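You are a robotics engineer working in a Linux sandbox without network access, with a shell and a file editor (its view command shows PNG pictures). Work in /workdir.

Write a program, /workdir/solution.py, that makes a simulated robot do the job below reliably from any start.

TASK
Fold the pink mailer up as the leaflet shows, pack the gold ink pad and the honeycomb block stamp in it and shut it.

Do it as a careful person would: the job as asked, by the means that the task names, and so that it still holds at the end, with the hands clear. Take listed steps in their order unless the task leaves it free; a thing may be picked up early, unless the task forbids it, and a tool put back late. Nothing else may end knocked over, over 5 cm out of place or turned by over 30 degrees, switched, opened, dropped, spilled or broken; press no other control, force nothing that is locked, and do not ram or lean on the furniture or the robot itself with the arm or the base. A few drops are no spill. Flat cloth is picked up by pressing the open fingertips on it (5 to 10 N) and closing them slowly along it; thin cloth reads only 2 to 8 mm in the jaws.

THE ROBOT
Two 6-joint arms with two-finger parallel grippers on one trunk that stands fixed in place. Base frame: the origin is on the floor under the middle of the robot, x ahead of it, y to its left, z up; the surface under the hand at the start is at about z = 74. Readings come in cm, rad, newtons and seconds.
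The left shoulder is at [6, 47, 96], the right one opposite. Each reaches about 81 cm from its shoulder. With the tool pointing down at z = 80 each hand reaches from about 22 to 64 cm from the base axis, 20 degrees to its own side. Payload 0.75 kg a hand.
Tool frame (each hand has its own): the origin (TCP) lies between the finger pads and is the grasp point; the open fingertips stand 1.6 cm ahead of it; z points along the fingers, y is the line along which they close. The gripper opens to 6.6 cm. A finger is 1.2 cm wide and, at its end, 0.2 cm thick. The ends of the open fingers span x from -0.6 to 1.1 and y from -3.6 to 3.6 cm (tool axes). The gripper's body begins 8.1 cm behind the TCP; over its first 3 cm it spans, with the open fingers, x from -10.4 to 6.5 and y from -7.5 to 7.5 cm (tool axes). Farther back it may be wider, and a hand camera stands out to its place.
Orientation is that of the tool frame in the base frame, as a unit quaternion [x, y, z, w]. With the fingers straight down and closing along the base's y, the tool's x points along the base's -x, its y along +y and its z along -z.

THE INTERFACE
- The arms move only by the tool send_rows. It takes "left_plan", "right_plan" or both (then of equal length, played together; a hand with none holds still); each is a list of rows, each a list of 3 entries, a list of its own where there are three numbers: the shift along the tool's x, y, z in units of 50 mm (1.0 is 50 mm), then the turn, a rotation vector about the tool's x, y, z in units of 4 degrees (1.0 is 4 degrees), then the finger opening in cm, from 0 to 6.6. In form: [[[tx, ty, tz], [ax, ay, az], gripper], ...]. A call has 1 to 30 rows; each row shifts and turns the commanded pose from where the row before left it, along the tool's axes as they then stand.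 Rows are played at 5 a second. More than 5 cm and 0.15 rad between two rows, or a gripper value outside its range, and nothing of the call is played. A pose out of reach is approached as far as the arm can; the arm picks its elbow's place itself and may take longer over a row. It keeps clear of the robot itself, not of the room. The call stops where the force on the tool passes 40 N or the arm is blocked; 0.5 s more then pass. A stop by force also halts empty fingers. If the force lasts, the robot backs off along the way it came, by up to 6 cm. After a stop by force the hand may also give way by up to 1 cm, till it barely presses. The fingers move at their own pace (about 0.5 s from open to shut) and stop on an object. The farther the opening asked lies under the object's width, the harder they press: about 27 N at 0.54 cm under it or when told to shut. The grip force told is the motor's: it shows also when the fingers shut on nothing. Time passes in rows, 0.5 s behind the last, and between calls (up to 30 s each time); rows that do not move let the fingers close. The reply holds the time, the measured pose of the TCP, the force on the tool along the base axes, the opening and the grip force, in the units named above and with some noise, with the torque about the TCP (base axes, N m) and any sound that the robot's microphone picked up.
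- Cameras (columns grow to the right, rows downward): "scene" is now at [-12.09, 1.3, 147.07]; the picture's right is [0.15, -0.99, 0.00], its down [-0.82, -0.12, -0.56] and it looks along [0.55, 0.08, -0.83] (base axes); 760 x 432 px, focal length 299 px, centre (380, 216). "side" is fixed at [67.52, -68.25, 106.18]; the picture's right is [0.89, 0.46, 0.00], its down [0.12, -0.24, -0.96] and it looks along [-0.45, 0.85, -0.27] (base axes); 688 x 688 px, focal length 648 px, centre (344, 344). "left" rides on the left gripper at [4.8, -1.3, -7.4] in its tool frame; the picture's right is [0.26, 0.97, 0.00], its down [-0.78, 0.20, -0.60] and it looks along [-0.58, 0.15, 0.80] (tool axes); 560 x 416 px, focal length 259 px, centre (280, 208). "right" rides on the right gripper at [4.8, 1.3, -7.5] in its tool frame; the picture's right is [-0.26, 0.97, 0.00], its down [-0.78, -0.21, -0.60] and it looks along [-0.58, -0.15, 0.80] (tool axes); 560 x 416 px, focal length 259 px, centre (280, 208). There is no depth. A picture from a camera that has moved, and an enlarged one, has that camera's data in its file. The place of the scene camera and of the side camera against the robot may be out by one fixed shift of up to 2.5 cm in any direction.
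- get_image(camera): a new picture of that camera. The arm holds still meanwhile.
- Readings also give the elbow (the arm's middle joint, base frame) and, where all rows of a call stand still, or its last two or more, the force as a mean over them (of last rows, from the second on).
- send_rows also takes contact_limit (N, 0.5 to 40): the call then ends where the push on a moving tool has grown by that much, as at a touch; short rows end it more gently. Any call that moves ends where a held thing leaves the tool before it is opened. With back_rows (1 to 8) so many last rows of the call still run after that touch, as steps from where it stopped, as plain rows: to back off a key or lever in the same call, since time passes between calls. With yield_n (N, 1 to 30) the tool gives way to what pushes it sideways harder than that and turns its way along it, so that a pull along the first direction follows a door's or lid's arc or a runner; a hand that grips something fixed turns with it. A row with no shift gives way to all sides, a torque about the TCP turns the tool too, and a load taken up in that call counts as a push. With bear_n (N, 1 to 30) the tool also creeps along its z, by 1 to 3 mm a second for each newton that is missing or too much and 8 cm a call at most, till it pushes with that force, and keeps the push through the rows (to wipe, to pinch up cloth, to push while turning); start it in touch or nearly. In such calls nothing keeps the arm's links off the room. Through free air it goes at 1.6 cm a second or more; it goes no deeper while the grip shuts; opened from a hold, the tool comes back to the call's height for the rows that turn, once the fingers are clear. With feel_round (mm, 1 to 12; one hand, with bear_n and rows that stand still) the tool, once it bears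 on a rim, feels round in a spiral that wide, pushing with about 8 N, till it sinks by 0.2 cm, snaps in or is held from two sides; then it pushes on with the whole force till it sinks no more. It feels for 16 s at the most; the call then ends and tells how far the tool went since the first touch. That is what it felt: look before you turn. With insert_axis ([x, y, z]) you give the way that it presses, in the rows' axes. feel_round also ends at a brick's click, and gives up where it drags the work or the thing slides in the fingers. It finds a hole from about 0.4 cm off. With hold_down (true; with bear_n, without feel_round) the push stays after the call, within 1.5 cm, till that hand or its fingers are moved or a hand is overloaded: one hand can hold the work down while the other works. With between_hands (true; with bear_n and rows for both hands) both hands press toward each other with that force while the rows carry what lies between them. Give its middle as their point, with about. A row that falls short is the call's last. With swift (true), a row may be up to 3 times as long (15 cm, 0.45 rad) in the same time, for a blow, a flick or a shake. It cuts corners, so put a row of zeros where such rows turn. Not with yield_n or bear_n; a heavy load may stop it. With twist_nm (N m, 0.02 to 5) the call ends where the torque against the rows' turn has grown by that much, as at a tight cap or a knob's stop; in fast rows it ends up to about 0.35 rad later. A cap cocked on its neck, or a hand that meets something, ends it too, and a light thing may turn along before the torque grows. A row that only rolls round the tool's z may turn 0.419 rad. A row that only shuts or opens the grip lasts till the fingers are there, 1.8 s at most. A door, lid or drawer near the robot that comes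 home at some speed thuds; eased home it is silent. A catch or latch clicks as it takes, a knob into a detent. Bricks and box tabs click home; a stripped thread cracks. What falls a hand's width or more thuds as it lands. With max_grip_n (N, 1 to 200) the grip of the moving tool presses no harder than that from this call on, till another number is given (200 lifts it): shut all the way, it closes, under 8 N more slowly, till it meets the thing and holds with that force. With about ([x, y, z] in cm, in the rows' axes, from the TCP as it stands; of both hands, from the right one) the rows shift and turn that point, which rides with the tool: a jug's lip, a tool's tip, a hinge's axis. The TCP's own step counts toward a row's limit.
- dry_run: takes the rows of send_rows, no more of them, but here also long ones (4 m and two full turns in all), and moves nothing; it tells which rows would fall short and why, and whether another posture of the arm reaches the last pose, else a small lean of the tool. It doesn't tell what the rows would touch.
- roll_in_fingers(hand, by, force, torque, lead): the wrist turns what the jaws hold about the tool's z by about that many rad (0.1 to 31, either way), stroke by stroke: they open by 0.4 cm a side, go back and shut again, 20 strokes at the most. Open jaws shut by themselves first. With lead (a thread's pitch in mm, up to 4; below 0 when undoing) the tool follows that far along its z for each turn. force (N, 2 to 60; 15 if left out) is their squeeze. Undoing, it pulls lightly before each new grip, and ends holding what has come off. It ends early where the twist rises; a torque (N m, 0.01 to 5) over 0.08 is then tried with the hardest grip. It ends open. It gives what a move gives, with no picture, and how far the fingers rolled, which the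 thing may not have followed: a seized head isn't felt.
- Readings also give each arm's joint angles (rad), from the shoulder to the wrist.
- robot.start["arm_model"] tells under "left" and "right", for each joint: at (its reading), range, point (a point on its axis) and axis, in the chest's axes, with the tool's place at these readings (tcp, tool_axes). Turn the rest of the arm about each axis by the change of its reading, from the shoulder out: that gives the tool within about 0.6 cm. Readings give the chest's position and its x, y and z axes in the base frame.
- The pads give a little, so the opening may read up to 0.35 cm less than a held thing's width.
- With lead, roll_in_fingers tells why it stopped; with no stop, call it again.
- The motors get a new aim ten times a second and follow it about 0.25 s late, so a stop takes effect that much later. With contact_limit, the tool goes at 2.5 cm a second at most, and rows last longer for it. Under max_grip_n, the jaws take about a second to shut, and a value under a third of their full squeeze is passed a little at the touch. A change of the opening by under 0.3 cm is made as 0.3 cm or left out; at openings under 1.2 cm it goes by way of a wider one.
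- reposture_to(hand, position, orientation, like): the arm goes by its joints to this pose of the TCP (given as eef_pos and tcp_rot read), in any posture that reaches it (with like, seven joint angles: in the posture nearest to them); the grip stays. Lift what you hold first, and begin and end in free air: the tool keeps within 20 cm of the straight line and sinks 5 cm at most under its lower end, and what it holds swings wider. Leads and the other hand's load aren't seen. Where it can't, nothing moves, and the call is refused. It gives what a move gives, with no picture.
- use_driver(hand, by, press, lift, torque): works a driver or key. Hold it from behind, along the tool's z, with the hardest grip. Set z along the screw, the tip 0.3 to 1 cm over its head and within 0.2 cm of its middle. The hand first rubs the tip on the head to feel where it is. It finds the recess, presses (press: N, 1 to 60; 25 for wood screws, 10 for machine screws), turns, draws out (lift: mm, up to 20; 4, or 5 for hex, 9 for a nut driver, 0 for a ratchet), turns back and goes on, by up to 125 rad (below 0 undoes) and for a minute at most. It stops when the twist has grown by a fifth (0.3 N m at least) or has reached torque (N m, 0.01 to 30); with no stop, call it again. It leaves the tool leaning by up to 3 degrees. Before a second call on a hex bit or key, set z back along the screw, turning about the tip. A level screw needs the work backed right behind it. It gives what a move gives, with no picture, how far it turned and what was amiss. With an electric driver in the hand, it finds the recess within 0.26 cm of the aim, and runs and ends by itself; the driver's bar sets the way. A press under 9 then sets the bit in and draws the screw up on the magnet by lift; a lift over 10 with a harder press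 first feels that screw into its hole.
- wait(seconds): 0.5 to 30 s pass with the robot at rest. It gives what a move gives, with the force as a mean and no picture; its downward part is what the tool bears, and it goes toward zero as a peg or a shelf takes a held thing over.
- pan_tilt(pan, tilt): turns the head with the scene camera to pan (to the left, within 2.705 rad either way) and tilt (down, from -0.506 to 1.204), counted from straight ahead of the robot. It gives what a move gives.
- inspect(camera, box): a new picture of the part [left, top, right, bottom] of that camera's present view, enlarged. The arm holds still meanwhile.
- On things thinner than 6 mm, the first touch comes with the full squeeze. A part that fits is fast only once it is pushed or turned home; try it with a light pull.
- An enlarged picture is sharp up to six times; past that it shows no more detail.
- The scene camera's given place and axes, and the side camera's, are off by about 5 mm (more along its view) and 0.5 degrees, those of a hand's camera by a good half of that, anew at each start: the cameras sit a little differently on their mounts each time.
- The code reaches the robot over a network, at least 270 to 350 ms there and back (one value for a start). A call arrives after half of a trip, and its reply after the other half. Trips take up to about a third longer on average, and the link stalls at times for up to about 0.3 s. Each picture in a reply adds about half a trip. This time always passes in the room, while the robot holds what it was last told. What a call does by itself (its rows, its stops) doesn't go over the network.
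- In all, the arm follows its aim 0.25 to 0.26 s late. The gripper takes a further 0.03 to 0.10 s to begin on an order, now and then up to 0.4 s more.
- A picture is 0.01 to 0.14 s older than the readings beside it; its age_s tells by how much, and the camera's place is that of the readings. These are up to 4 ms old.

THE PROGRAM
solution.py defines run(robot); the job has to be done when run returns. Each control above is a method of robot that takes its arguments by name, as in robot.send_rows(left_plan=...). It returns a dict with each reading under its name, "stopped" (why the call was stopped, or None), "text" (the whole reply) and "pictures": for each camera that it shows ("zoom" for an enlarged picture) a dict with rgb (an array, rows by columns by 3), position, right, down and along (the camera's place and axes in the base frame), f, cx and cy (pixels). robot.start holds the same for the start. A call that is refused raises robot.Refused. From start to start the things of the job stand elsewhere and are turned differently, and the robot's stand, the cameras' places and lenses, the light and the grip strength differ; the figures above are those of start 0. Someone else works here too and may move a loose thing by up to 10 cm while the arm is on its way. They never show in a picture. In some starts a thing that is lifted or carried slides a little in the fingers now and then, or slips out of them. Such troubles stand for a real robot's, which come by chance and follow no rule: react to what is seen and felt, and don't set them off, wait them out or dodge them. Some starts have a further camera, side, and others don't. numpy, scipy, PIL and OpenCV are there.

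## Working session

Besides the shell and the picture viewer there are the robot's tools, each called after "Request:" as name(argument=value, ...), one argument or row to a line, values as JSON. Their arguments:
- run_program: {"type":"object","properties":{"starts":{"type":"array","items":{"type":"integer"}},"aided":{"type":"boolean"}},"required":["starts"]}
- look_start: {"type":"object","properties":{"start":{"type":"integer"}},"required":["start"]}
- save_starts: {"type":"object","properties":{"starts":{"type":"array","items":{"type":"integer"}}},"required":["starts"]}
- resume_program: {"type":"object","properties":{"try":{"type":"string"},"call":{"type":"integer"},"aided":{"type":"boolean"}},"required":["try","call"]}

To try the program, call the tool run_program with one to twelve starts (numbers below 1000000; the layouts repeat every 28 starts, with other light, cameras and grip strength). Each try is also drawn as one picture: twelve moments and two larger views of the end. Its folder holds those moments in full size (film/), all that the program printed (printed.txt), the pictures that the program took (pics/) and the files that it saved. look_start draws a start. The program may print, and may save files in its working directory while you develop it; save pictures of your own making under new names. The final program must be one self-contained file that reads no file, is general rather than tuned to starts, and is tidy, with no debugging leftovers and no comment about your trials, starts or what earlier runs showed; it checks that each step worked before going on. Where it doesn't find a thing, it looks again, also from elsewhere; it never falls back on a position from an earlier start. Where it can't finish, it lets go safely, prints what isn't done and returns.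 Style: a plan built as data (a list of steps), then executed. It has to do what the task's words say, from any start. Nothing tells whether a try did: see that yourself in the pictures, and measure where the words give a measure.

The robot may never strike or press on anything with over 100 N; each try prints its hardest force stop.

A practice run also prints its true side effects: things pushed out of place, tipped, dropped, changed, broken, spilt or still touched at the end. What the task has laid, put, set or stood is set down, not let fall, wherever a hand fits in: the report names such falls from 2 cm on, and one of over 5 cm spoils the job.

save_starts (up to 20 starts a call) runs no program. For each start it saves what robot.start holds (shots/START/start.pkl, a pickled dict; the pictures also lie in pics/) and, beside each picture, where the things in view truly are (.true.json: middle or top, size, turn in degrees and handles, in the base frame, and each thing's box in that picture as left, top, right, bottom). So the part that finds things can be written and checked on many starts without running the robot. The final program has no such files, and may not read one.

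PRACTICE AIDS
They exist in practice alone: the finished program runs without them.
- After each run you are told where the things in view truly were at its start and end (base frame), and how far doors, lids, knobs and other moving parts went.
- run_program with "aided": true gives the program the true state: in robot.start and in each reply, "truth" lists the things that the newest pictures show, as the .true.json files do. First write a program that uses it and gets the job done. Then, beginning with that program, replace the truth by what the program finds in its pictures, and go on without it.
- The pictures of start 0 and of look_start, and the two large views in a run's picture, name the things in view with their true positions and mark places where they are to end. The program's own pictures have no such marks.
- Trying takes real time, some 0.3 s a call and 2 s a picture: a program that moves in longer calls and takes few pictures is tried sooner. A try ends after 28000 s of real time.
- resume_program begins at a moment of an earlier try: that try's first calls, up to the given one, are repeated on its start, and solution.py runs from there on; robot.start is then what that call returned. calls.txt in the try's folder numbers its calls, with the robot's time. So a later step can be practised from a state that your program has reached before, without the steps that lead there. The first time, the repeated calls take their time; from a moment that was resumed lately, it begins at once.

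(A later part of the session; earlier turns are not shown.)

```bash
cd /workdir/dev; ./s.sh 083_start12 224 284 | grep -v "^LOOK" | cut -c1-150; ./s.sh 083_start12 344 412 | grep -v "^LOOK" | cut -c1-150; ./s.sh 083_start12 135 170 | cut -c1-170;  ./s.sh 083_start0 100 130 | cut -c1-170
```

```text
STEP 224 lift the back wall
229 hold | | 27.7 -0.4 74.1 -90 t0 l[-0.2 -4.9 0.5] e[-0.2 -0.4 0] F[-7 -2 26] w6.47
234 pry | | 27.7 -0.5 74.1 -90 t0 r[13.1 9 0.3] e[0.3 0.4 0.2] F[10 -8 12] w5.04
236 pry | | 27.7 -0.5 74.1 -90 t0 r[13 9.1 0.2] e[2 0.5 0.2] F[24 -15 23] w5.21
238 pry | | 27.7 -0.5 74.1 -90 t0 r[11.3 8.7 0.6] e[0.3 0.1 -0.6] F[2 -1 -4] w4.98
240 pry | | 27.7 -0.5 74.1 -90 t0 r[9.6 8.7 3.5] e[0.4 0.1 -0.7] F[1 0 -4] w4.98
242 pry | | 27.7 -0.5 74.1 -90 t0 r[14.3 8.8 3.8] e[0.2 0.2 -0.5] F[-5 5 -3] w4.98
249 pry | | 27.7 -0.5 74.1 -90 t0 r[13 8.9 0.3] e[0.2 0.3 0.2] F[10 -8 10] w5.04
251 pry | | 27.7 -0.5 74.1 -90 t0 r[12.9 9 0.3] e[1.9 0.4 0.2] F[22 -16 22] w5.21
253 pry | | 27.7 -0.5 74.1 -90 t0 r[11.7 9.1 0.5] e[0.8 0.5 -0.8] F[2 1 -5] w5.01
255 pry | | 27.7 -0.5 74.1 -90 t0 r[9.6 8.7 3.5] e[0.4 0.1 -0.6] F[0 0 -4] w4.98
257 pry | | 27.7 -0.5 74.1 -90 t0 r[14.4 8.9 3.8] e[0.3 0.3 -0.6] F[-5 6 -4] w4.98
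264 pry | | 27.7 -0.5 74.1 -90 t0 r[13.1 8.9 0.3] e[0.2 0.3 0.2] F[11 -7 13] w5.04
266 pry | | 27.8 -0.5 74.1 -90 t0 r[13 9 0.2] e[2 0.4 0.1] F[23 -16 23] w5.21
268 pry | | 27.8 -0.5 74.1 -90 t0 r[11.3 8.7 0.7] e[0.4 0.1 -0.6] F[1 0 -3] w4.98
270 pry | | 27.8 -0.5 74.1 -90 t0 r[9.5 8.7 3.4] e[0.3 0.1 -0.7] F[1 -1 -4] w4.98
272 pry | | 27.8 -0.5 74.1 -90 t0 r[14.3 8.7 3.9] e[0.2 0.1 -0.4] F[-6 5 -3] w4.98
Could not lift the back wall: the ear stays flat
277 back_off | | 27.8 -0.6 74.1 -90 t0 r[17.5 8.8 15.1] e[0.1 0.1 -0.4] F[-1 0 -5] w5.99
279 back_off | | 27.7 -0.5 74.2 -90 t0 l[-0.3 -3.1 8.7] e[-0.1 0 -0.5] F[-1 1 -4] w6.58
NOT DONE lift the back wall
STEP 284 lift the back wall
NOT DONE lift the back wall
STEP 344 lift the back wall
349 hold | | 27.7 -0.6 74.1 -90 t0 l[0 -5.1 0.5] e[0 -0.5 0.1] F[0 -1 26] w6.50
354 pry | | 27.7 -0.6 74.1 -90 t0 r[13 8.8 0.4] e[0.1 0.2 0.3] F[12 -9 16] w5.04
356 pry | | 27.7 -0.6 74.1 -90 t0 r[12.9 8.9 0.2] e[1.9 0.3 0.1] F[25 -15 24] w5.21
358 pry | | 27.7 -0.6 74.1 -90 t0 r[11.7 9 0.5] e[0.8 0.4 -0.8] F[2 0 -4] w5.01
360 pry | | 27.7 -0.6 74.1 -90 t0 r[9.4 8.6 3.3] e[0.2 0 -0.8] F[1 -1 -5] w4.98
362 pry | | 27.7 -0.6 74.1 -90 t0 r[14.2 8.7 3.7] e[0.1 0.1 -0.6] F[-7 6 -4] w4.98
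369 pry | | 27.8 -0.6 74.1 -90 t0 r[13 8.8 0.4] e[0.2 0.2 0.3] F[11 -9 15] w5.04
371 pry | | 27.8 -0.6 74.1 -90 t0 r[13 8.9 0.2] e[2 0.3 0.1] F[24 -16 26] w5.21
373 pry | | 27.8 -0.6 74.1 -90 t0 r[11.7 9 0.6] e[0.7 0.4 -0.7] F[5 -2 -3] w5.01
375 pry | | 27.8 -0.6 74.1 -90 t0 r[9.4 8.6 3.4] e[0.2 0 -0.8] F[0 1 -3] w4.98
377 pry | | 27.8 -0.6 74.1 -90 t0 r[14.2 8.7 3.7] e[0.2 0.1 -0.6] F[-5 5 -4] w4.98
384 pry | | 27.8 -0.6 74.1 -90 t0 r[13 8.8 0.4] e[0.2 0.2 0.3] F[12 -10 15] w5.04
![386] stopped in row 5 (right hand): the force on the tool passed its limit at 40 N (the readings are from after the stop); the commanded pose is now
388 pry | | 27.8 -0.6 74.1 -90 t0 r[12.2 8.9 0.3] e[1.3 0.4 0.2] F[18 -9 19] w5.29
390 pry | Rbe=3 | 27.8 -0.6 74.1 -90 t0 r[11.6 9.1 0.8] e[0.7 0.5 -0.5] F[3 2 -5] w5.10
392 pry | Rbe=34 | 27.8 -0.5 74.1 -89 t0 r[10.5 9.4 3.7] e[1.3 0.8 -0.4] F[8 0 0] w5.15
394 pry | Rbe=12 | 27.8 -0.4 74.1 -89 t0 r[14 8.6 4.1] e[-0.1 0 -0.2] F[-5 6 -4] w5.04
401 lift_wall | Rbe=25 | 27.9 -0.5 74.1 -89 t0 r[9.9 10.5 2.1] e[-0.1 0.2 0.1] F[5 -4 4] w4.56
403 lift_wall | Rbe=38 | 27.9 -0.4 74.2 -89 t0 r[7.3 11.1 1.8] e[0.7 0.8 0.1] F[14 -6 9] w4.56
405 lift_wall | Rbe=45 | 28.0 -0.3 74.1 -88 t0 r[8.2 1.1 3.8] e[-0.1 -1.6 -0.6] F[-2 3 -6] w4.54
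407 lift_wall | Rbe=34 | 28.0 -0.3 74.1 -88 t0 r[15.4 9.3 3.7] e[-0.2 -0.3 -0.3] F[-3 5 -7] w4.54
NOT DONE lift the back wall
STEP 412 lift the back wall
LOOK 135 q0.32 [29.3 -14.1 -97.6] err [0 0 0]
STEP 135 move the honeycomb block stamp out of the way
ITEM 136 honey q0.79 [34.5 -39.9 -52] floor 0.0 ('true', [35.0, -39.7, 74.9], 128.0, 0, True)
140 pick | | 29.6 -13.9 74.1 -97 t0 r[25 8.6 9.9] e[0 0.2 -0.1] F[-4 5 -2] w6.61
142 pick | | 29.6 -13.9 74.1 -97 t0 r[25.1 8.5 10] e[0 0.2 -0.1] F[-3 6 -4] w6.61
ITEM 144 honey q0.65 [34.5 -39.8 -52] floor 0.0 ('true', [35.0, -39.7, 74.9], 128.0, 0, True)
146 pick | | 29.6 -13.9 74.1 -97 t0 r[24.9 8.8 4.1] e[0 0.3 0.1] F[0 1 4] w6.61
148 pick | | 29.6 -13.9 74.1 -97 t0 r[24.9 8.6 4] e[0 0.4 0.1] F[0 2 1] w6.61
ITEM 150 honey q0.50 [34.5 -39.8 -52] floor 0.0 ('true', [35.0, -39.7, 74.9], 128.0, 0, True)
Could not move the honeycomb block stamp out of the way: the honeycomb block stamp is not where it was
152 back_off | | 29.6 -13.9 74.1 -97 t0 r[22.9 10.3 12.4] e[0 0 -0.1] F[1 0 -5] w6.61
LOOK 157 q0.32 [29.3 -14.1 -97.6] err [0 0 0]
NOT DONE move the honeycomb block stamp out of the way
STEP 157 move the honeycomb block stamp out of the way
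ITEM 158 honey q0.79 [34.5 -39.9 -52] floor 0.0 ('true', [35.0, -39.7, 74.9], 128.0, 0, True)
162 pick | | 29.6 -13.9 74.1 -97 t0 r[25 8.7 9.9] e[0 0.3 -0.1] F[-5 6 -2] w6.61
164 pick | | 29.6 -13.9 74.1 -97 t0 r[24.9 8.5 10] e[-0.1 0.3 -0.1] F[-2 7 -2] w6.61
ITEM 166 honey q0.63 [34.5 -39.8 -52] floor 0.0 ('true', [35.0, -39.7, 74.9], 128.0, 0, True)
168 pick | | 29.6 -13.9 74.1 -97 t0 r[24.9 8.7 4] e[0 0.3 0] F[-2 1 2] w6.61
170 pick | | 29.6 -13.9 74.1 -97 t0 r[24.9 8.5 3.8] e[0 0.4 -0.1] F[-2 5 -2] w6.61
LOOK 100 q0.29 [25.1 13.3 -63.5] err [0 0 -0]
STEP 100 move the honeycomb block stamp out of the way
ITEM 101 honey q0.73 [30.8 -25.5 -104] floor 0.0 ('true', [31.3, -25.3, 74.9], 76.0, 0, True)
105 pick | | 25.8 13.6 74.1 -64 t0 r[37.5 -12.4 9.9] e[0 -0.4 -0.1] F[2 -4 0] w6.59
107 pick | | 25.8 13.6 74.1 -64 t0 r[37.3 -12 10.2] e[-0.1 -0.2 0.1] F[1 -7 1] w6.59
ITEM 109 honey q0.65 [30.7 -25.5 -104] floor 0.0 ('true', [31.3, -25.3, 74.9], 76.0, 0, True)
111 pick | | 25.8 13.6 74.1 -64 t0 r[37.2 -12.2 4.2] e[-0.2 -0.1 0.2] F[0 2 4] w6.59
113 pick | | 25.8 13.6 74.1 -64 t0 r[37.3 -12.1 4] e[-0.2 -0.1 0.1] F[-1 1 3] w6.59
ITEM 115 honey q0.54 [33.6 -21.4 -109] floor 0.0 ('true', [34.3, -21.3, 74.9], 70.0, 0, True)
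Could not move the honeycomb block stamp out of the way: the honeycomb block stamp is not where it was
117 back_off | | 25.8 13.6 74.1 -64 t0 r[35.6 -14.5 12.7] e[-0.1 -0.3 0.1] F[0 0 -4] w6.59
LOOK 122 q0.29 [25.1 13.3 -63.5] err [0 0 0]
NOT DONE move the honeycomb block stamp out of the way
STEP 122 move the honeycomb block stamp out of the way
ITEM 123 honey q0.73 [33.8 -21.4 -109] floor 0.0 ('true', [34.3, -21.3, 74.9], 70.0, 0, True)
127 pick | | 25.8 13.6 74.1 -64 t0 r[34.9 -7.5 10.1] e[-0.2 0 0.1] F[3 -7 0] w6.59
129 pick | | 25.8 13.6 74.1 -64 t0 r[34.9 -7.4 10.1] e[-0.3 0.2 0.1] F[-1 1 1] w6.59
```

```bash
cd /workdir/dev; ./s.sh 083_start0 523 614 | cut -c1-190; echo; for s in 8 10; do n=$(grep -m1 "STEP.*roll the right" ../runs/083_start$s/dev.txt | cut -d' ' -f2); ./s.sh 083_start$s $((n-1)) $((n+45)) | cut -c1-190 | head -22; echo; done
```

```text
LOOK 523 q0.44 [38.2 1.8 -95.8] err [0.1 0.1 0.2] B=61 F=75
STEP 523 raise the right side
LOOK 526 q0.39 [38.3 1.8 -95.8] err [0.1 0.1 0.3]
528 hold | | 38.9 2.0 74.1 -96 t0 l[-3.8 -3.2 0.3] e[-0.5 -1.2 -0.2] F[-3 -5 31] w1.96
LOOK 529 q0.35 [38.2 1.8 -95.9] err [0.1 0.1 0.2]
533 pry | | 38.9 1.9 74.1 -96 t0 r[19.8 -0.3 0.3] e[-0.6 -0.3 0.2] F[8 -7 8] w5.00
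535 pry | | 38.9 1.9 74.1 -96 t0 r[19.7 -0.2 0.2] e[1.2 -0.2 0.1] F[21 -13 19] w5.22
537 pry | | 38.9 1.9 74.1 -96 t0 r[19.5 -0.2 0.4] e[0.9 -0.1 -0.9] F[8 -1 -5] w5.07
539 pry | Rtop=20 Rin=24 Rout=31 | 38.9 1.9 74.1 -96 t0 r[14 -0.2 9.3] e[0.1 -0.2 -0.4] F[2 1 -3] w5.00
541 pry | Rtop=6 Rin=9 Rout=10 | 38.9 1.9 74.1 -96 t0 r[21.3 -0.4 9.2] e[-0.4 -0.4 -0.2] F[-4 6 -3] w4.96
LOOK 542 q0.35 [38.3 1.7 -95.6] err [0.1 0.1 0.1] Rout=8 Rtop=15 Rin=1
546 raise_side | | 39.0 1.9 74.1 -96 t0 r[17.3 -0.2 2.5] e[-0.5 -0.2 0.1] F[5 -4 3] w4.96
548 raise_side | Rtop=15 Rin=17 Rout=95 Rfe=106 Rbe=101 F=72 | 39.0 1.9 74.1 -96 t0 r[4.7 -0.2 10.3] e[0.1 -0.2 -0.2] F[9 -4 1] w5.00
550 raise_side | Rtop=8 Rin=10 Rout=46 Rfe=78 | 39.0 1.9 74.1 -96 t0 r[18.9 -0.4 14.2] e[-0.2 -0.4 -0.5] F[-6 5 -2] w4.96
LOOK 555 q0.42 [38.1 2.1 -95.6] err [0.1 0.1 0.4] Rout=40 Rtop=22 Rin=2 MIS Rtop 22/7
STEP 555 roll the right side over and lock it
LOOK 558 q0.43 [38.1 2.1 -95.6] err [0.1 0.1 0.2]
560 draw_walls_upright | Rbe=74 | 38.7 2.3 74.1 -96 t0 l[-7.4 0 12.5] e[-0.3 -0.7 -0.6] F[-3 -5 3] w6.59
562 draw_walls_upright | | 38.7 2.3 74.1 -96 t0 l[-7.1 0.4 9] e[-0.2 -0.8 -0.5] F[-3 -4 4] w6.59
564 draw_walls_upright | | 38.7 2.3 74.1 -96 t0 l[-7 0.5 8] e[-0.1 -0.8 -0.5] F[-2 -4 4] w6.59
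566 draw_walls_upright | Rfe=87 F=91 Lbe=68 B=80 Lout=2 lid=-1 Lfe=77 | 38.7 2.3 74.2 -96 t0 l[-7.5 -0.2 6.1] e[-0.4 0.3 0.8] F[-8 -7 28] w2.15
568 draw_walls_upright | | 38.7 2.3 74.2 -96 t0 l[-7.5 -0.2 6] e[-0.4 0.3 0.8] F[-6 -6 28] w2.15
LOOK 569 q0.22 [38.3 2.3 -95.8] err [0.3 0.3 0.4] B=79 F=90 Rout=33 Rtop=22 Rin=2
571 draw_walls_upright | Rbe=78 B=84 Lout=0 | 38.7 2.3 74.1 -96 t0 l[-7.2 -0.3 5.9] e[-0.4 0.3 0.6] F[-6 -5 25] w1.44
LOOK 572 q0.21 [38.3 2.1 -95.5] err [0.4 0.2 0.7] B=84 F=90 Rout=30 Rtop=25 Rin=2
574 draw_walls_upright | | 38.7 2.3 74.2 -96 t0 l[-7.4 -0.4 5.7] e[-0.3 0.3 0.5] F[-3 -1 20] w0.81
LOOK 575 q0.40 [38.2 2.1 -95.7] err [0.3 0.1 0.5] B=84 F=91 Rout=30 Rtop=25 Rin=2
579 curl_side | Rout=38 | 38.7 2.2 74.2 -96 t0 r[19.4 -1 4.8] e[-0.6 -0.3 0.1] F[5 -4 2] w0.00
581 curl_side | Rtop=67 Rin=36 Rout=90 Rfe=90 Rbe=90 Lfe=79 | 38.7 2.2 74.1 -96 t0 r[7.2 -0.4 4.9] e[-0.3 0.2 0.4] F[9 -3 5] w6.55
![583] stopped in row 5 (right hand): the held thing left the tool; the commanded pose is now the measured one
585 press_tabs_home | Rtop=63 Rin=102 Lbe=74 Lfe=84 | 38.8 2.5 74.1 -96 t0 r[8.3 0 2.8] e[0.2 0.7 0.1] F[-6 7 1] w1.81
587 pinch | Rtop=61 Rin=119 | 38.8 2.5 74.1 -96 t0 r[8.8 0 2.8] e[0.4 0.6 0.1] F[-4 4 3] w0.85
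589 pinch | | 38.8 2.5 74.1 -96 t0 r[8.7 0 2.9] e[-0.1 0.6 0.3] F[-8 6 1] w0.89
591 pinch | | 38.7 2.5 74.1 -97 t0 r[8.9 -0.2 2.7] e[0.2 0.4 0.2] F[5 -1 10] w0.81
593 pinch | | 38.7 2.5 74.1 -97 t0 r[8.9 -0.3 2.7] e[0 0.3 0.3] F[8 -3 12] w0.89
595 pinch | | 38.7 2.5 74.1 -97 t0 r[9 -0.3 2.7] e[0.1 0.3 0.3] F[10 -3 11] w1.04
597 pinch | Rtop=62 Rin=117 | 38.7 2.4 74.1 -97 t0 r[9 -0.7 1.3] e[0 -0.1 -0.8] F[-14 7 12] w0.89
599 pinch | | 38.7 2.4 74.1 -97 t0 r[9 -0.7 0.5] e[0 -0.1 -0.3] F[-5 3 21] w0.93
601 pinch | Rtop=64 Rin=115 | 38.7 2.3 74.1 -97 t0 r[9 -0.7 0.4] e[0 -0.1 -0.4] F[0 -1 21] w0.89
603 pinch | | 38.7 2.3 74.1 -97 t0 r[9 -0.6 0.5] e[0 0 -0.3] F[-8 3 1] w0.81
605 uncurl_side | Rtop=34 Rin=68 Lout=2 | 38.6 2.3 74.3 -97 t1 r[17.8 -0.9 13.5] e[0.2 -0.2 -0.3] F[-1 -1 -6] w4.14
607 release_walls | F=74 Lbe=67 B=68 Lfe=79 | 38.6 2.3 74.1 -97 t0 l[-7.3 -0.1 7.9] e[-0.2 -0.2 -0.8] F[2 4 -6] w3.40
LOOK 614 q0.34 [37.9 2 -96.8] err [0.1 0 0.4] Rout=43 Rtop=85 Rin=9 B=67 F=75 MIS Rtop 85/33 Rin 9/67
NOT DONE roll the right side over and lock it
STEP 614 roll the right side over and lock it

LOOK 489 q0.28 [38.9 0.9 -94.5] err [0 0.1 -0.1] Rout=50 Rtop=0 Rin=0
STEP 489 roll the right side over and lock it
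LOOK 492 q0.26 [38.9 0.9 -94.6] err [0 0.1 -0.1]
494 draw_walls_upright | | 38.8 1.1 74.1 -95 t0 l[-6.8 0.8 13.3] e[0.4 0 0.1] F[-3 -5 3] w6.59
496 draw_walls_upright | | 38.8 1.1 74.1 -95 t0 l[-7.1 0.7 9.1] e[0.4 -0.1 0.1] F[-2 -5 4] w6.59
498 draw_walls_upright | | 38.8 1.1 74.1 -95 t0 l[-7 0.7 8.2] e[0.5 -0.1 0.1] F[-1 -5 4] w6.59
500 draw_walls_upright | Rfe=82 B=81 F=87 lid=-1 | 38.8 1.1 74.1 -95 t0 l[-7 0.2 6.2] e[0.2 0.8 0.9] F[-7 -8 23] w2.22
502 draw_walls_upright | Rbe=76 Rfe=85 B=83 F=90 Lfe=82 | 38.8 1.1 74.1 -95 t0 l[-6.8 0.3 6.1] e[0.4 0.8 0.8] F[-4 -2 19] w1.76
LOOK 503 q0.36 [39.1 0.9 -94.4] err [0.2 0.1 0.1] B=82 F=90 Rout=31 Rtop=12 Rin=1
505 draw_walls_upright | Rbe=78 Rfe=87 Lbe=75 B=86 F=92 | 38.8 1.1 74.1 -95 t0 l[-6.8 0.1 6] e[0.4 0.8 0.7] F[-4 -3 17] w1.29
LOOK 506 q0.40 [39.2 0.9 -94.2] err [0.2 0.1 0.2] B=85 F=91 Rout=27 Rtop=13 Rin=1
510 curl_side | Rout=33 | 38.8 1.1 74.1 -95 t0 r[20.5 -0.6 3.3] e[-0.1 0 0.1] F[4 -4 1] w0.00
512 curl_side | Rin=36 Rtop=69 Rout=90 Rbe=90 Rfe=90 Lfe=83 | 38.8 1.1 74.1 -95 t0 r[7.6 -0.3 4.9] e[0.1 0.4 0.4] F[8 -3 5] w6.59
514 press_tabs_home | Rin=63 Rtop=97 Lbe=78 Lfe=86 | 38.9 1.2 74.1 -95 t0 r[8.4 -0.3 3.2] e[0.2 0.4 0.4] F[-4 2 4] w1.99
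516 pinch | Rin=92 Rtop=77 | 38.9 1.2 74.1 -95 t0 r[8.7 -0.2 3.3] e[0.3 0.4 0.3] F[-1 0 2] w1.36
518 pinch | Rin=109 Rtop=69 | 38.9 1.2 74.1 -95 t0 r[8.9 -0.3 3.2] e[0.2 0.3 0.2] F[-6 5 1] w0.97
520 pinch | | 38.8 1.2 74.1 -95 t0 r[8.9 -0.3 3.2] e[0 0.3 0.3] F[6 -1 13] w0.86
522 pinch | Rin=104 Rtop=76 | 38.8 1.2 74.1 -95 t0 r[9 -0.3 3.1] e[0.1 0.3 0.2] F[5 -2 12] w0.90
![524] heard: click, click
524 pinch | Rin=100 Rtop=80 | 38.8 1.2 74.1 -95 t0 r[8.9 -0.3 3.1] e[0 0.3 0.3] F[9 -4 14] w1.05
526 pinch | | 38.8 1.2 74.1 -95 t0 r[9 -0.3 3] e[0.1 0.2 -0.1] F[-10 5 4] w0.86
528 let_go | | 38.8 1.2 74.1 -95 t0 r[9.2 -0.6 2.9] e[0.2 0 -0.2] F[-4 3 -1] w3.00

LOOK 541 q0.45 [39.3 0.8 -93.2] err [0 0 0] Rout=45 Rtop=12 Rin=1
STEP 541 roll the right side over and lock it
LOOK 544 q0.43 [39.3 0.8 -93.2] err [0 0 0]
546 draw_walls_upright | Rbe=74 | 39.2 1.3 74.1 -93 t0 l[-6.9 0.7 13.2] e[0.2 0.1 0.2] F[-3 -5 3] w6.60
548 draw_walls_upright | | 39.2 1.3 74.1 -93 t0 l[-6.9 0.6 9.3] e[0.3 0 0.3] F[-2 -5 3] w6.60
550 draw_walls_upright | | 39.2 1.3 74.1 -93 t0 l[-7 0.6 8.1] e[0.3 0 0.3] F[-2 -5 4] w6.60
552 draw_walls_upright | Rbe=77 Lfe=81 B=84 F=91 lid=-1 Rfe=86 Lbe=77 | 39.2 1.3 74.1 -93 t0 l[-6.9 0.2 6.3] e[0.2 0.7 1] F[-6 -7 22] w2.06
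554 draw_walls_upright | | 39.2 1.3 74.1 -93 t0 l[-6.9 0.1 6.3] e[0.2 0.6 1] F[-7 -7 21] w2.05
LOOK 555 q0.36 [39.4 0.8 -93.1] err [0.1 0 0.1] B=84 F=91 Rout=35 Rtop=10 Rin=1
557 draw_walls_upright | Rbe=80 B=88 F=92 Rfe=88 | 39.2 1.3 74.1 -93 t0 l[-6.8 0 6] e[0.3 0.6 0.7] F[-5 -5 18] w1.27
LOOK 558 q0.44 [39.4 0.7 -93.1] err [0.1 0 0.3] B=87 F=93 Rout=30 Rtop=10 Rin=1
562 curl_side | Rout=31 Lfe=83 | 39.2 1.2 74.1 -93 t0 r[20.1 -0.5 4] e[-0.3 0.2 0.2] F[4 -4 1] w0.00
564 curl_side | Rbe=90 Rtop=68 Rout=90 Rin=37 Rfe=90 Lbe=79 | 39.2 1.2 74.1 -93 t0 r[7.6 0.1 5] e[0.1 0.8 0.5] F[8 -3 4] w6.58
566 press_tabs_home | Rtop=98 Rin=61 Lfe=85 | 39.3 1.3 74.1 -93 t0 r[8.3 0.2 3.3] e[0.1 0.9 0.5] F[-4 3 4] w2.05
568 pinch | Rtop=90 Rin=74 | 39.3 1.3 74.1 -93 t0 r[8.5 0.2 3.2] e[0.2 0.8 0.2] F[-4 4 3] w1.73
570 pinch | Rtop=82 Rin=86 Lbe=81 | 39.3 1.3 74.1 -93 t0 r[8.7 0.2 3.3] e[0.1 0.7 0.2] F[-6 4 3] w1.51
572 pinch | Rtop=73 Rin=99 | 39.3 1.3 74.1 -93 t0 r[8.7 0.2 3.4] e[0 0.8 0.3] F[-6 4 2] w1.27
574 pinch | Rtop=69 Rin=108 | 39.3 1.3 74.1 -93 t0 r[8.7 0.2 3.4] e[0 0.7 0.2] F[-7 7 0] w1.19
576 pinch | Rtop=64 Rin=110 | 39.3 1.3 74.1 -93 t0 r[8.8 0.2 3.3] e[0 0.8 0.2] F[-9 6 1] w1.32
578 pinch | Rtop=70 Rin=108 | 39.2 1.2 74.1 -93 t0 r[8.9 0.1 3.3] e[0.1 0.7 0.3] F[5 -1 10] w1.07
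580 pinch | | 39.2 1.2 74.1 -93 t0 r[8.9 0 3.2] e[0 0.6 0.2] F[3 -1 10] w0.96
582 pinch | Rin=110 | 39.2 1.2 74.1 -93 t0 r[9.1 0.1 3.2] e[0.1 0.6 0.3] F[6 -3 10] w0.85
```

```bash
cd /workdir/dev; ./s.sh 083_start0 614 760 | cut -c1-170 | grep -v "^5[0-9][0-9]" | sed 's/| [0-9.]* [0-9.-]* 74.[0-9] -[0-9]* t[0-9]*/|/'; for r in 079_start1 079_start6 079_start7 079_start9 079_start0; do echo $r; grep -A22 -m1 "STEP.*roll the right" ../runs/$r/dev.txt | grep -E "LOOK |curl_side|press_tabs" | sed 's/| [0-9.]* [0-9.-]* 74.[0-9] -[0-9]* t[0-9]*.*//; s/\[.*\]//' | tail -4; done
```

```text
LOOK 614 q0.34 [37.9 2 -96.8] err [0.1 0 0.4] Rout=43 Rtop=85 Rin=9 B=67 F=75 MIS Rtop 85/33 Rin 9/67
NOT DONE roll the right side over and lock it
STEP 614 roll the right side over and lock it
LOOK 617 q0.35 [38 2 -96.8] err [0.1 0 0.3]
619 draw_walls_upright | Rfe=78 Rbe=74 | l[-7.5 0.4 12.7] e[0 -0.1 -0.1] F[-3 -5 4] w6.59
621 draw_walls_upright | | l[-7.4 0.5 8.7] e[0 -0.1 -0.1] F[-3 -4 4] w6.59
623 draw_walls_upright | | l[-7.4 0.5 7.9] e[0.1 0 0] F[-1 -5 4] w6.59
625 draw_walls_upright | Rfe=81 Rbe=84 F=87 Lbe=64 B=89 Lfe=77 | l[-7.5 0.2 6.1] e[-0.1 0.7 0.8] F[-8 -9 24] w2.44
627 draw_walls_upright | Rbe=88 B=92 | l[-7.5 0.2 6] e[-0.1 0.7 0.7] F[-5 -8 22] w1.85
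LOOK 628 q0.38 [38.1 2.1 -96.7] err [0.3 0.1 0.6] B=91 F=88 Rout=28 Rtop=85 Rin=22
630 draw_walls_upright | Rbe=85 B=90 | l[-7.3 0.1 6.1] e[0 0.7 0.8] F[-6 -5 22] w2.22
LOOK 631 q0.44 [38.1 2.1 -97] err [0.2 0.1 0.6] B=89 F=87 Rout=31 Rtop=83 Rin=22
635 curl_side | Rout=38 | r[14.3 -3.3 7.3] e[0.1 -0.1 0.3] F[6 -4 0] w5.48
637 curl_side | Rtop=38 Rin=75 Rout=64 Rfe=86 Rbe=89 Lbe=58 Lfe=57 | r[8 -0.8 4.2] e[0.4 -0.1 -0.2] F[11 -7 1] w6.59
639 press_tabs_home | Rtop=36 Rin=70 Rout=49 Rfe=121 Rbe=87 F=84 Lbe=71 Lfe=61 | r[9.1 1.4 3.5] e[0.9 2.1 0.7] F[-5 7 5] w3.07
641 pinch | Rbe=79 F=81 Lbe=73 | r[9.4 0.8 3.6] e[0.3 1.4 0.3] F[-9 9 0] w2.74
643 pinch | Rfe=124 | r[9.7 0.7 3.7] e[0.4 1.3 0.3] F[-8 8 1] w2.26
645 pinch | Rfe=120 Rbe=77 | r[9.8 0.7 3.8] e[0.5 1.3 0.3] F[-8 8 1] w2.07
647 pinch | Rfe=118 Lfe=63 | r[9.9 0.6 3.9] e[0.6 1.2 0.2] F[-7 7 1] w2.00
649 pinch | Rout=47 Rfe=114 Rbe=75 | r[10 0.6 3.9] e[0.7 1.2 0.2] F[-5 7 1] w1.92
651 pinch | Rout=44 Rfe=95 F=79 | r[10.5 0.6 3.9] e[1.1 1.2 0.3] F[12 -1 16] w0.89
653 pinch | Rtop=34 Rfe=90 Lfe=64 | r[10.6 0.6 3.8] e[1.3 1.2 0.2] F[14 -3 16] w0.70
655 pinch | Rout=46 Rfe=85 F=77 | r[10.8 0.6 3.8] e[1.4 1.2 0.3] F[17 -4 17] w0.59
657 pinch | Rfe=76 Lfe=66 | r[10.9 0.8 3.8] e[1.6 1.4 0.2] F[19 -6 15] w0.55
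659 pinch | Rout=48 Lbe=74 | r[11 1 3.8] e[1.7 1.6 0.4] F[22 -6 16] w0.67
661 pinch | Rout=45 Rfe=80 | r[10.7 1 3.6] e[1.4 1.6 0.4] F[0 7 27] w0.67
663 pinch | Rtop=36 | r[10.7 1 3.5] e[1.4 1.6 0.5] F[7 2 34] w0.67
665 pinch | | r[10.6 1 3.5] e[1.3 1.6 0.6] F[6 2 35] w0.67
667 pinch | Rout=44 Rfe=83 | r[10.6 1 3.5] e[1.2 1.6 -0] F[-3 8 9] w0.59
669 uncurl_side | Rfe=79 F=83 Lbe=59 B=76 Lout=4 Lfe=58 | r[17.8 -1 13.8] e[0.2 -0.2 0] F[0 -1 -5] w4.11
671 release_walls | F=72 Lbe=56 B=68 Lout=0 Lfe=63 | l[-7.6 0.2 8] e[-0.2 0.1 -0.7] F[2 4 -5] w3.33
LOOK 679 q0.26 [41.3 -0.3 -82.7] err [0 0.1 -0.2] Rout=48 Rtop=81 Rin=9 B=67 F=73 MIS Rtop 81/35 Rin 9/69 Lfe 75/63
NOT DONE roll the right side over and lock it
STEP 679 roll the right side over and lock it
LOOK 682 q0.22 [41.3 -0.3 -82.7] err [0 0.1 -0.3] MIS Lfe 75/63
684 draw_walls_upright | | l[-7.8 0.6 12.4] e[-0.1 0 -0.2] F[-4 -4 4] w6.59
686 draw_walls_upright | | l[-7.5 0.6 8.9] e[0.1 0 0.1] F[-4 -3 4] w6.59
688 draw_walls_upright | | l[-7.5 0.6 7.7] e[0.2 0 0.1] F[-4 -4 4] w6.59
690 draw_walls_upright | Rbe=82 F=78 Lbe=52 B=87 | l[-7.7 0.5 6.3] e[0 0.8 0.9] F[-9 -7 24] w2.96
692 draw_walls_upright | Rbe=88 F=80 Lbe=54 B=92 | l[-7.6 0.5 5.9] e[0 0.7 0.6] F[-7 -4 21] w1.92
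LOOK 693 q0.38 [41.6 -0.4 -81.7] err [0.3 0.1 0.9] B=91 F=81 Rout=33 Rtop=86 Rin=22
695 draw_walls_upright | Rbe=85 F=79 B=90 | l[-7.7 0.4 6.1] e[0.1 0.8 0.8] F[-8 -6 22] w2.29
LOOK 696 q0.32 [41.5 -0.4 -82.3] err [0.1 0.1 0.3] B=88 F=79 Rout=32 Rtop=88 Rin=22
698 release_walls | Rbe=74 F=73 Lbe=56 B=68 | l[-8.6 0 7.9] e[-0.2 -0.2 -0.8] F[4 4 -6] w4.40
LOOK 701 q0.26 [41.5 -0.5 -82.4] err [0.1 0.1 0] B=66 F=73 Rout=32 Rtop=88 Rin=22
LOOK 704 q0.29 [41.5 -0.5 -82.3] err [0.1 0.1 0.1]
706 draw_walls_upright | | l[-8.5 0.5 12.5] e[-0.1 0 -0.2] F[-4 -3 3] w6.59
708 draw_walls_upright | | l[-8.4 0.6 8.7] e[0 0 -0.1] F[-4 -4 4] w6.59
710 draw_walls_upright | | l[-8.4 0.5 7.8] e[0 0 0] F[-3 -3 4] w6.59
712 draw_walls_upright | F=86 Lbe=53 B=81 Lout=2 Lfe=59 | l[-8.8 0.2 5.9] e[-0.3 1.1 0.6] F[-10 -6 23] w3.18
714 draw_walls_upright | Rfe=84 Rbe=81 F=89 Lbe=55 B=88 | l[-8.8 0.2 5.6] e[-0.3 1.1 0.3] F[-7 -2 15] w1.89
LOOK 715 q0.03 [41.8 -0.6 -80.7] err [0.6 0.2 2.6] B=86 F=90 Rout=28 Rtop=88 Rin=22
719 curl_side | Rout=34 Lout=4 | r[14.1 -3.2 6.9] e[-0.1 -0.2 0.2] F[3 -6 2] w4.88
721 curl_side | Rtop=100 Rin=2 Rout=74 Rfe=89 Rbe=89 F=92 Lbe=59 Lout=0 Lfe=53 | r[6.8 -0.3 6.8] e[-0.7 0.4 2.3] F[9 -12 20] w6.40
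723 press_tabs_home | Rtop=90 Rin=16 Rout=77 Lbe=62 | r[8.3 0.7 6.1] e[0.1 1.3 3.3] F[4 -5 29] w2.15
725 pinch | Rtop=74 Rin=42 Rout=79 | r[8.6 -0.2 6.2] e[0.3 0.4 0.3] F[-6 9 0] w0.00
727 pinch | Rtop=72 Rout=76 | r[8.5 -0.5 6.2] e[-0.1 0.1 0.1] F[-7 9 -1] w0.00
729 pinch | Rtop=69 Rin=45 Rout=71 Lbe=61 | r[8.9 -0.6 6.3] e[0.4 0.1 0.4] F[8 -8 12] w0.00
731 pinch | | r[9 -0.6 6.1] e[0.1 0 0.1] F[5 -7 10] w0.00
733 pinch | | r[9 -0.6 6.1] e[0 0 0.3] F[7 -7 12] w0.00
735 pinch | Rtop=67 Rin=48 | r[8.9 -0.6 6.1] e[0 0 0.5] F[-7 10 25] w0.00
737 pinch | | r[8.9 -0.6 6.2] e[0 0 0.7] F[1 0 25] w0.00
739 pinch | | r[8.9 -0.6 6.2] e[0 0 0.6] F[2 -1 22] w0.00
741 pinch | Rin=49 | r[9 -0.6 6.2] e[0.1 0 0.1] F[-6 9 6] w0.00
![743] stopped in row 7 (right hand): the force on the tool passed its limit at 47 N (the readings are from after the stop); the commanded pose is now the measured one
745 uncurl_side | Rtop=53 Rin=34 B=90 Lout=2 Lfe=46 | r[17.7 -0.8 13.4] e[0 -0.1 -0.4] F[-1 0 -5] w4.18
747 release_walls | Rout=42 Rfe=78 F=73 Lbe=56 B=68 Lfe=63 | l[-9 -0.3 8] e[-0.1 -0.2 -0.7] F[3 4 -7] w4.62
LOOK 755 q0.42 [45.1 -0.1 -67] err [0.2 0.1 0.2] Rout=38 Rtop=81 Rin=9 B=67 F=73 MIS Rtop 81/53 Rin 9/34
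NOT DONE roll the right side over and lock it

079_start1
  516 curl_side | Rout=33 
  518 curl_side | Rin=12 Rtop=94 Rout=90 Rbe=90 Rfe=90 
  520 press_tabs_home | Rin=69 Rtop=92 
 LOOK 545 q0.49  Rout=90 Rtop=81 Rin=99 B=87 F=87 MISFIT Rfe 82/89 Rwing 0/-7
079_start6
  557 curl_side | Rout=31 
  559 curl_side | Rtop=88 Rout=90 Rbe=90 Rin=16 Lbe=73 Rfe=90 
  561 press_tabs_home | Rtop=91 Rin=70 
 LOOK 584 q0.45  Rout=90 Rtop=81 Rin=99 B=86 F=88 MISFIT Rfe 82/89 Rwing 0/-6
079_start7
  509 curl_side | Rout=26 
  513 curl_side | Lbe=80 Rbe=90 Rin=12 Rtop=92 Rout=90 Rfe=90 
  515 press_tabs_home | Lfe=83 Rin=61 Rtop=98 
 LOOK 538 q0.41  Rout=90 Rtop=81 Rin=99 B=86 F=88 MISFIT Rfe 79/89
079_start9
  542 curl_side | Rout=27 Lfe=82 Lbe=79 
  544 curl_side | Rbe=90 Rout=90 Rtop=92 Rin=12 Rfe=90 
  546 press_tabs_home | Rtop=98 Rin=61 Lfe=84 Lbe=81 
 LOOK 571 q0.42  Rout=90 Rtop=81 Rin=99 B=87 F=87 MISFIT Rbe 82/89 Rwing 0/-6 Rfe 78/89
079_start0
 LOOK 494 q0.39  B=90 F=93 Rout=8 Rtop=9 Rin=1 
 LOOK 497 q0.47  B=88 F=91 Rout=15 Rtop=12 Rin=1 
  505 curl_side | Rout=19 F=87 B=86 
 LOOK 514 q0.42  Rout=18 Rtop=12 Rin=1 B=68 F=76 MISFIT Rtop 12/7 Rin 1/8 Lfe 75/61
```

```bash
cd /workdir/runs; diff <(sed '/dev hooks/,$d' 079_start1/solution.py) <(sed '/dev hooks/,$d' 083_start0/solution.py) | grep -v "lid\|tuck\|backstop" | cut -c1-200 | head -120; for r in 079_start1 079_start6 079_start7 079_start9 083_start0 083_start8 083_start10; do echo $r; grep -E "curl_side|draw_walls" $r/dev.txt | grep -B2 -m1 -E "Rout=(8[0-9]|9[0-9]).* r\[" | sed 's/  */ /g' | cut -c1-200; done
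```

```text
211c211
<         After a stop by force the rest is played with lighter pushes; the third such stop ends it."""
---
>         Rows that would fall short, and the rest after a stop by force, are tried with lighter pushes."""
224c224,227
<                 raise Failed(forecast)
---
>                 if ease < 0.6:
>                     raise Failed(forecast)
>                 ease *= 0.75
>                 continue
693c696
---
782c785
---
791c794
< HOLD_AT_FRONT = (0, -3.8, 270, 5, 0, OPEN, 18)
---
> HOLD_AT_FRONT = (0, -4.5, 270, 11, 0, OPEN, 18)
832c835
<         self.shut = False
---
1217c1220
<         span = HALF_LENGTH + 0.3 + z / np.tan(np.radians(outer)) - x
---
>         span = HALF_LENGTH + 0.3 + z / np.tan(np.radians(max(outer, 45))) - x
1224c1227
<         first = self.roll_fingers(side, outer - 12, max(bend - 15, 3), 38, 0, -0.8)
---
>         first = self.roll_fingers(side, max(outer - 12, 3), max(bend - 15, 3), 38, 0, -0.8)
1252c1255,1256
<             for opening in (1.5, 2.0, 2.5):
---
>             opening = 2.0
>             for _ in range(3):
1254,1255c1258,1263
<                 self.look({"back": 88, "front": 88, **bent_side(1, 33, bend)})
<                 if self.folds["back"] < 90:
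---
>                 self.look({"back": 88, "front": 88, **bent_side(1, 30, bend)})
>                 if self.folds["back"] >= 90:
>                     opening += 0.5
>                 elif self.folds["back"] < 85 or self.folds["back"] < 88 and self.folds["front"] < 85:
>                     opening -= 0.6
>                 else:
1415c1423
---
1418c1426
---
1448,1454c1456,1466
<         self.rig.swing({self.rig.right: self.shifted(start, (16, 0, 3))})
---
>         def lower(stages):
> 
>         left, right = self.rig.arms
>         self.rig.swing({right: self.shifted(start, (16, 0, 3))})
1456,1472c1468,1490
<             (5, 70, 3), (15, 86, 2), (26, 96, 1), (36, 102, 0.3), (45, 106, 0), (53, 109, 0), (59, 111, 0), (65, 111, 0),
<             (71, 109, 0))]
<         self.rig.follow({self.rig.right: [self.shifted(start, (0, 0, 1)), start, *path]}, 3)
< 
<         def hand(y, z, force=0):
<             return self.at(1, 0, y, z, 90, 17, -90, OPEN, -1, (0, 0, -force))
< 
<         self.go(1, [hand(y, z - 0.3, 2), hand(y - 0.4, 6.4, 10), hand(y - 0.4, 6.4, 12)], 3)
<         self.go(1, [hand(y - 0.4, 9), hand(y - 0.4, 14)], 4)
< 
<         self.approach(lambda: {self.rig.right: self.at(1, 16, -1, 11, 180, 58, 0, OPEN)})
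---
>         self.rig.follow({right: [self.shifted(start, (0, 0, 1)), start]}, 3)
>         lower([(5, 70, 3), (15, 86, 2), (26, 96, 1), (36, 102, 0.3), (45, 107, 0)])
>         for more in (0, 6, 12):
>             lower([(53, 111 + more, 0), (59, 113 + more, 0), (65, 113 + more, 0), (70, 110 + more, 0)])
>                 return
>             lower([(50, 108 + more, 0)])
> 
>         return self.at(1, -2.5, y, z, 90, -4, -90, OPEN, -1, (0, 0, -force))
> 
>         _, y, z = self.frame.local(self.rig.right.fingertip(-1))
> 
>         self.park()
>         self.rig.swing({self.rig.right: self.at(1, 16, -1, 11, 180, 58, 0, OPEN)})
1474,1479c1492,1508
<         frame = shape.place(self.frame, folds, (3, 1.5))
<         if not self.shut:
<             self.rig.swing({self.rig.right: self.at(1, 0, 0, 14, 90, 17, -90, OPEN, -1)})
---
>         shape = Shape(colours, camera, 27)
>         frame = shape.place(self.frame, shape.best(self.frame, self.folds, choices, 3), (3, 1.5))
>         self.folds = shape.best(frame, self.folds, choices, 1.5)
> 
>         try:
>             else:
>         except Failed as trouble:
>             self.back_off()
1544,1545c1573
---
079_start1
 511 draw_walls_upright | Rbe=85 Rfe=84 B=90 F=89 | 39.4 2.1 74.1 -93 t0 l[-7.4 0.3 5.8] e[-0. 0.8 0.6] F[-4 -3 17] w1.25
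 516 curl_side | Rout=33 | 39.4 2.1 74.1 -94 t0 r[20.4 -1.7 4.1] e[-0.1 -0.2 -0.1] F[ 4 -5 2] w1.77
 518 curl_side | Rin=12 Rtop=94 Rout=90 Rbe=90 Rfe=90 | 39.5 2.1 74.1 -94 t0 r[ 7.5 -0.5 4.5] e[-0. 0.2 0.1] F[ 9 -4 4] w6.57
079_start6
 552 draw_walls_upright | Rbe=75 Rfe=84 B=84 F=90 | 38.3 1.6 74.1 -92 t0 l[-7.4 0.1 5.8] e[-0. 0.6 0.5] F[-6 -2 16] w1.35
 557 curl_side | Rout=31 | 38.3 1.6 74.1 -92 t0 r[20.5 -1.9 4.2] e[-0. -0.3 0.3] F[ 4 -5 2] w1.89
 559 curl_side | Rtop=88 Rout=90 Rbe=90 Rin=16 Lbe=73 Rfe=90 | 38.3 1.5 74.1 -92 t0 r[ 7.8 -0.5 4.8] e[0.3 0.2 0.4] F[ 8 -4 4] w6.57
079_start7
 504 draw_walls_upright | Lfe=81 F=90 B=87 Rbe=76 Rfe=83 | 38.5 1.3 74.1 -95 t0 l[-7. 0.2 6. ] e[0.2 0.7 0.7] F[-4 -3 17] w1.30
 509 curl_side | Rout=26 | 38.5 1.3 74.1 -95 t0 r[21.4 -3.3 2.1] e[-0.2 0.5 0.4] F[ 4 -4 2] w6.55
 513 curl_side | Lbe=80 Rbe=90 Rin=12 Rtop=92 Rout=90 Rfe=90 | 38.5 1.3 74.1 -95 t0 r[ 7.7 -0.1 4.9] e[0.2 0.6 0.4] F[ 7 -3 2] w6.57
079_start9
 537 draw_walls_upright | Rbe=80 B=88 Rfe=78 F=87 | 38.9 0.7 74.1 -93 t0 l[-7.1 0.2 6. ] e[0.2 0.7 0.7] F[-6 -4 16] w1.32
 542 curl_side | Rout=27 Lfe=82 Lbe=79 | 38.9 0.7 74.1 -94 t0 r[20.7 -1.6 3.5] e[-0.1 -0. 0.2] F[ 6 -5 3] w1.95
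 544 curl_side | Rbe=90 Rout=90 Rtop=92 Rin=12 Rfe=90 | 38.9 0.7 74.1 -94 t0 r[ 7.7 -0.3 4.8] e[0.2 0.4 0.3] F[ 8 -4 3] w6.59
083_start0
 574 draw_walls_upright | | 38.7 2.3 74.2 -96 t0 l[-7.4 -0.4 5.7] e[-0.3 0.3 0.5] F[-3 -1 20] w0.81
 579 curl_side | Rout=38 | 38.7 2.2 74.2 -96 t0 r[19.4 -1. 4.8] e[-0.6 -0.3 0.1] F[ 5 -4 2] w0.00
 581 curl_side | Rtop=67 Rin=36 Rout=90 Rfe=90 Rbe=90 Lfe=79 | 38.7 2.2 74.1 -96 t0 r[ 7.2 -0.4 4.9] e[-0.3 0.2 0.4] F[ 9 -3 5] w6.55
083_start8
 505 draw_walls_upright | Rbe=78 Rfe=87 Lbe=75 B=86 F=92 | 38.8 1.1 74.1 -95 t0 l[-6.8 0.1 6. ] e[0.4 0.8 0.7] F[-4 -3 17] w1.29
 510 curl_side | Rout=33 | 38.8 1.1 74.1 -95 t0 r[20.5 -0.6 3.3] e[-0.1 0. 0.1] F[ 4 -4 1] w0.00
 512 curl_side | Rin=36 Rtop=69 Rout=90 Rbe=90 Rfe=90 Lfe=83 | 38.8 1.1 74.1 -95 t0 r[ 7.6 -0.3 4.9] e[0.1 0.4 0.4] F[ 8 -3 5] w6.59
083_start10
 557 draw_walls_upright | Rbe=80 B=88 F=92 Rfe=88 | 39.2 1.3 74.1 -93 t0 l[-6.8 -0. 6. ] e[0.3 0.6 0.7] F[-5 -5 18] w1.27
 562 curl_side | Rout=31 Lfe=83 | 39.2 1.2 74.1 -93 t0 r[20.1 -0.5 4. ] e[-0.3 0.2 0.2] F[ 4 -4 1] w0.00
 564 curl_side | Rbe=90 Rtop=68 Rout=90 Rin=37 Rfe=90 Lbe=79 | 39.2 1.2 74.1 -93 t0 r[7.6 0.1 5. ] e[0.1 0.8 0.5] F[ 8 -3 4] w6.58
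```

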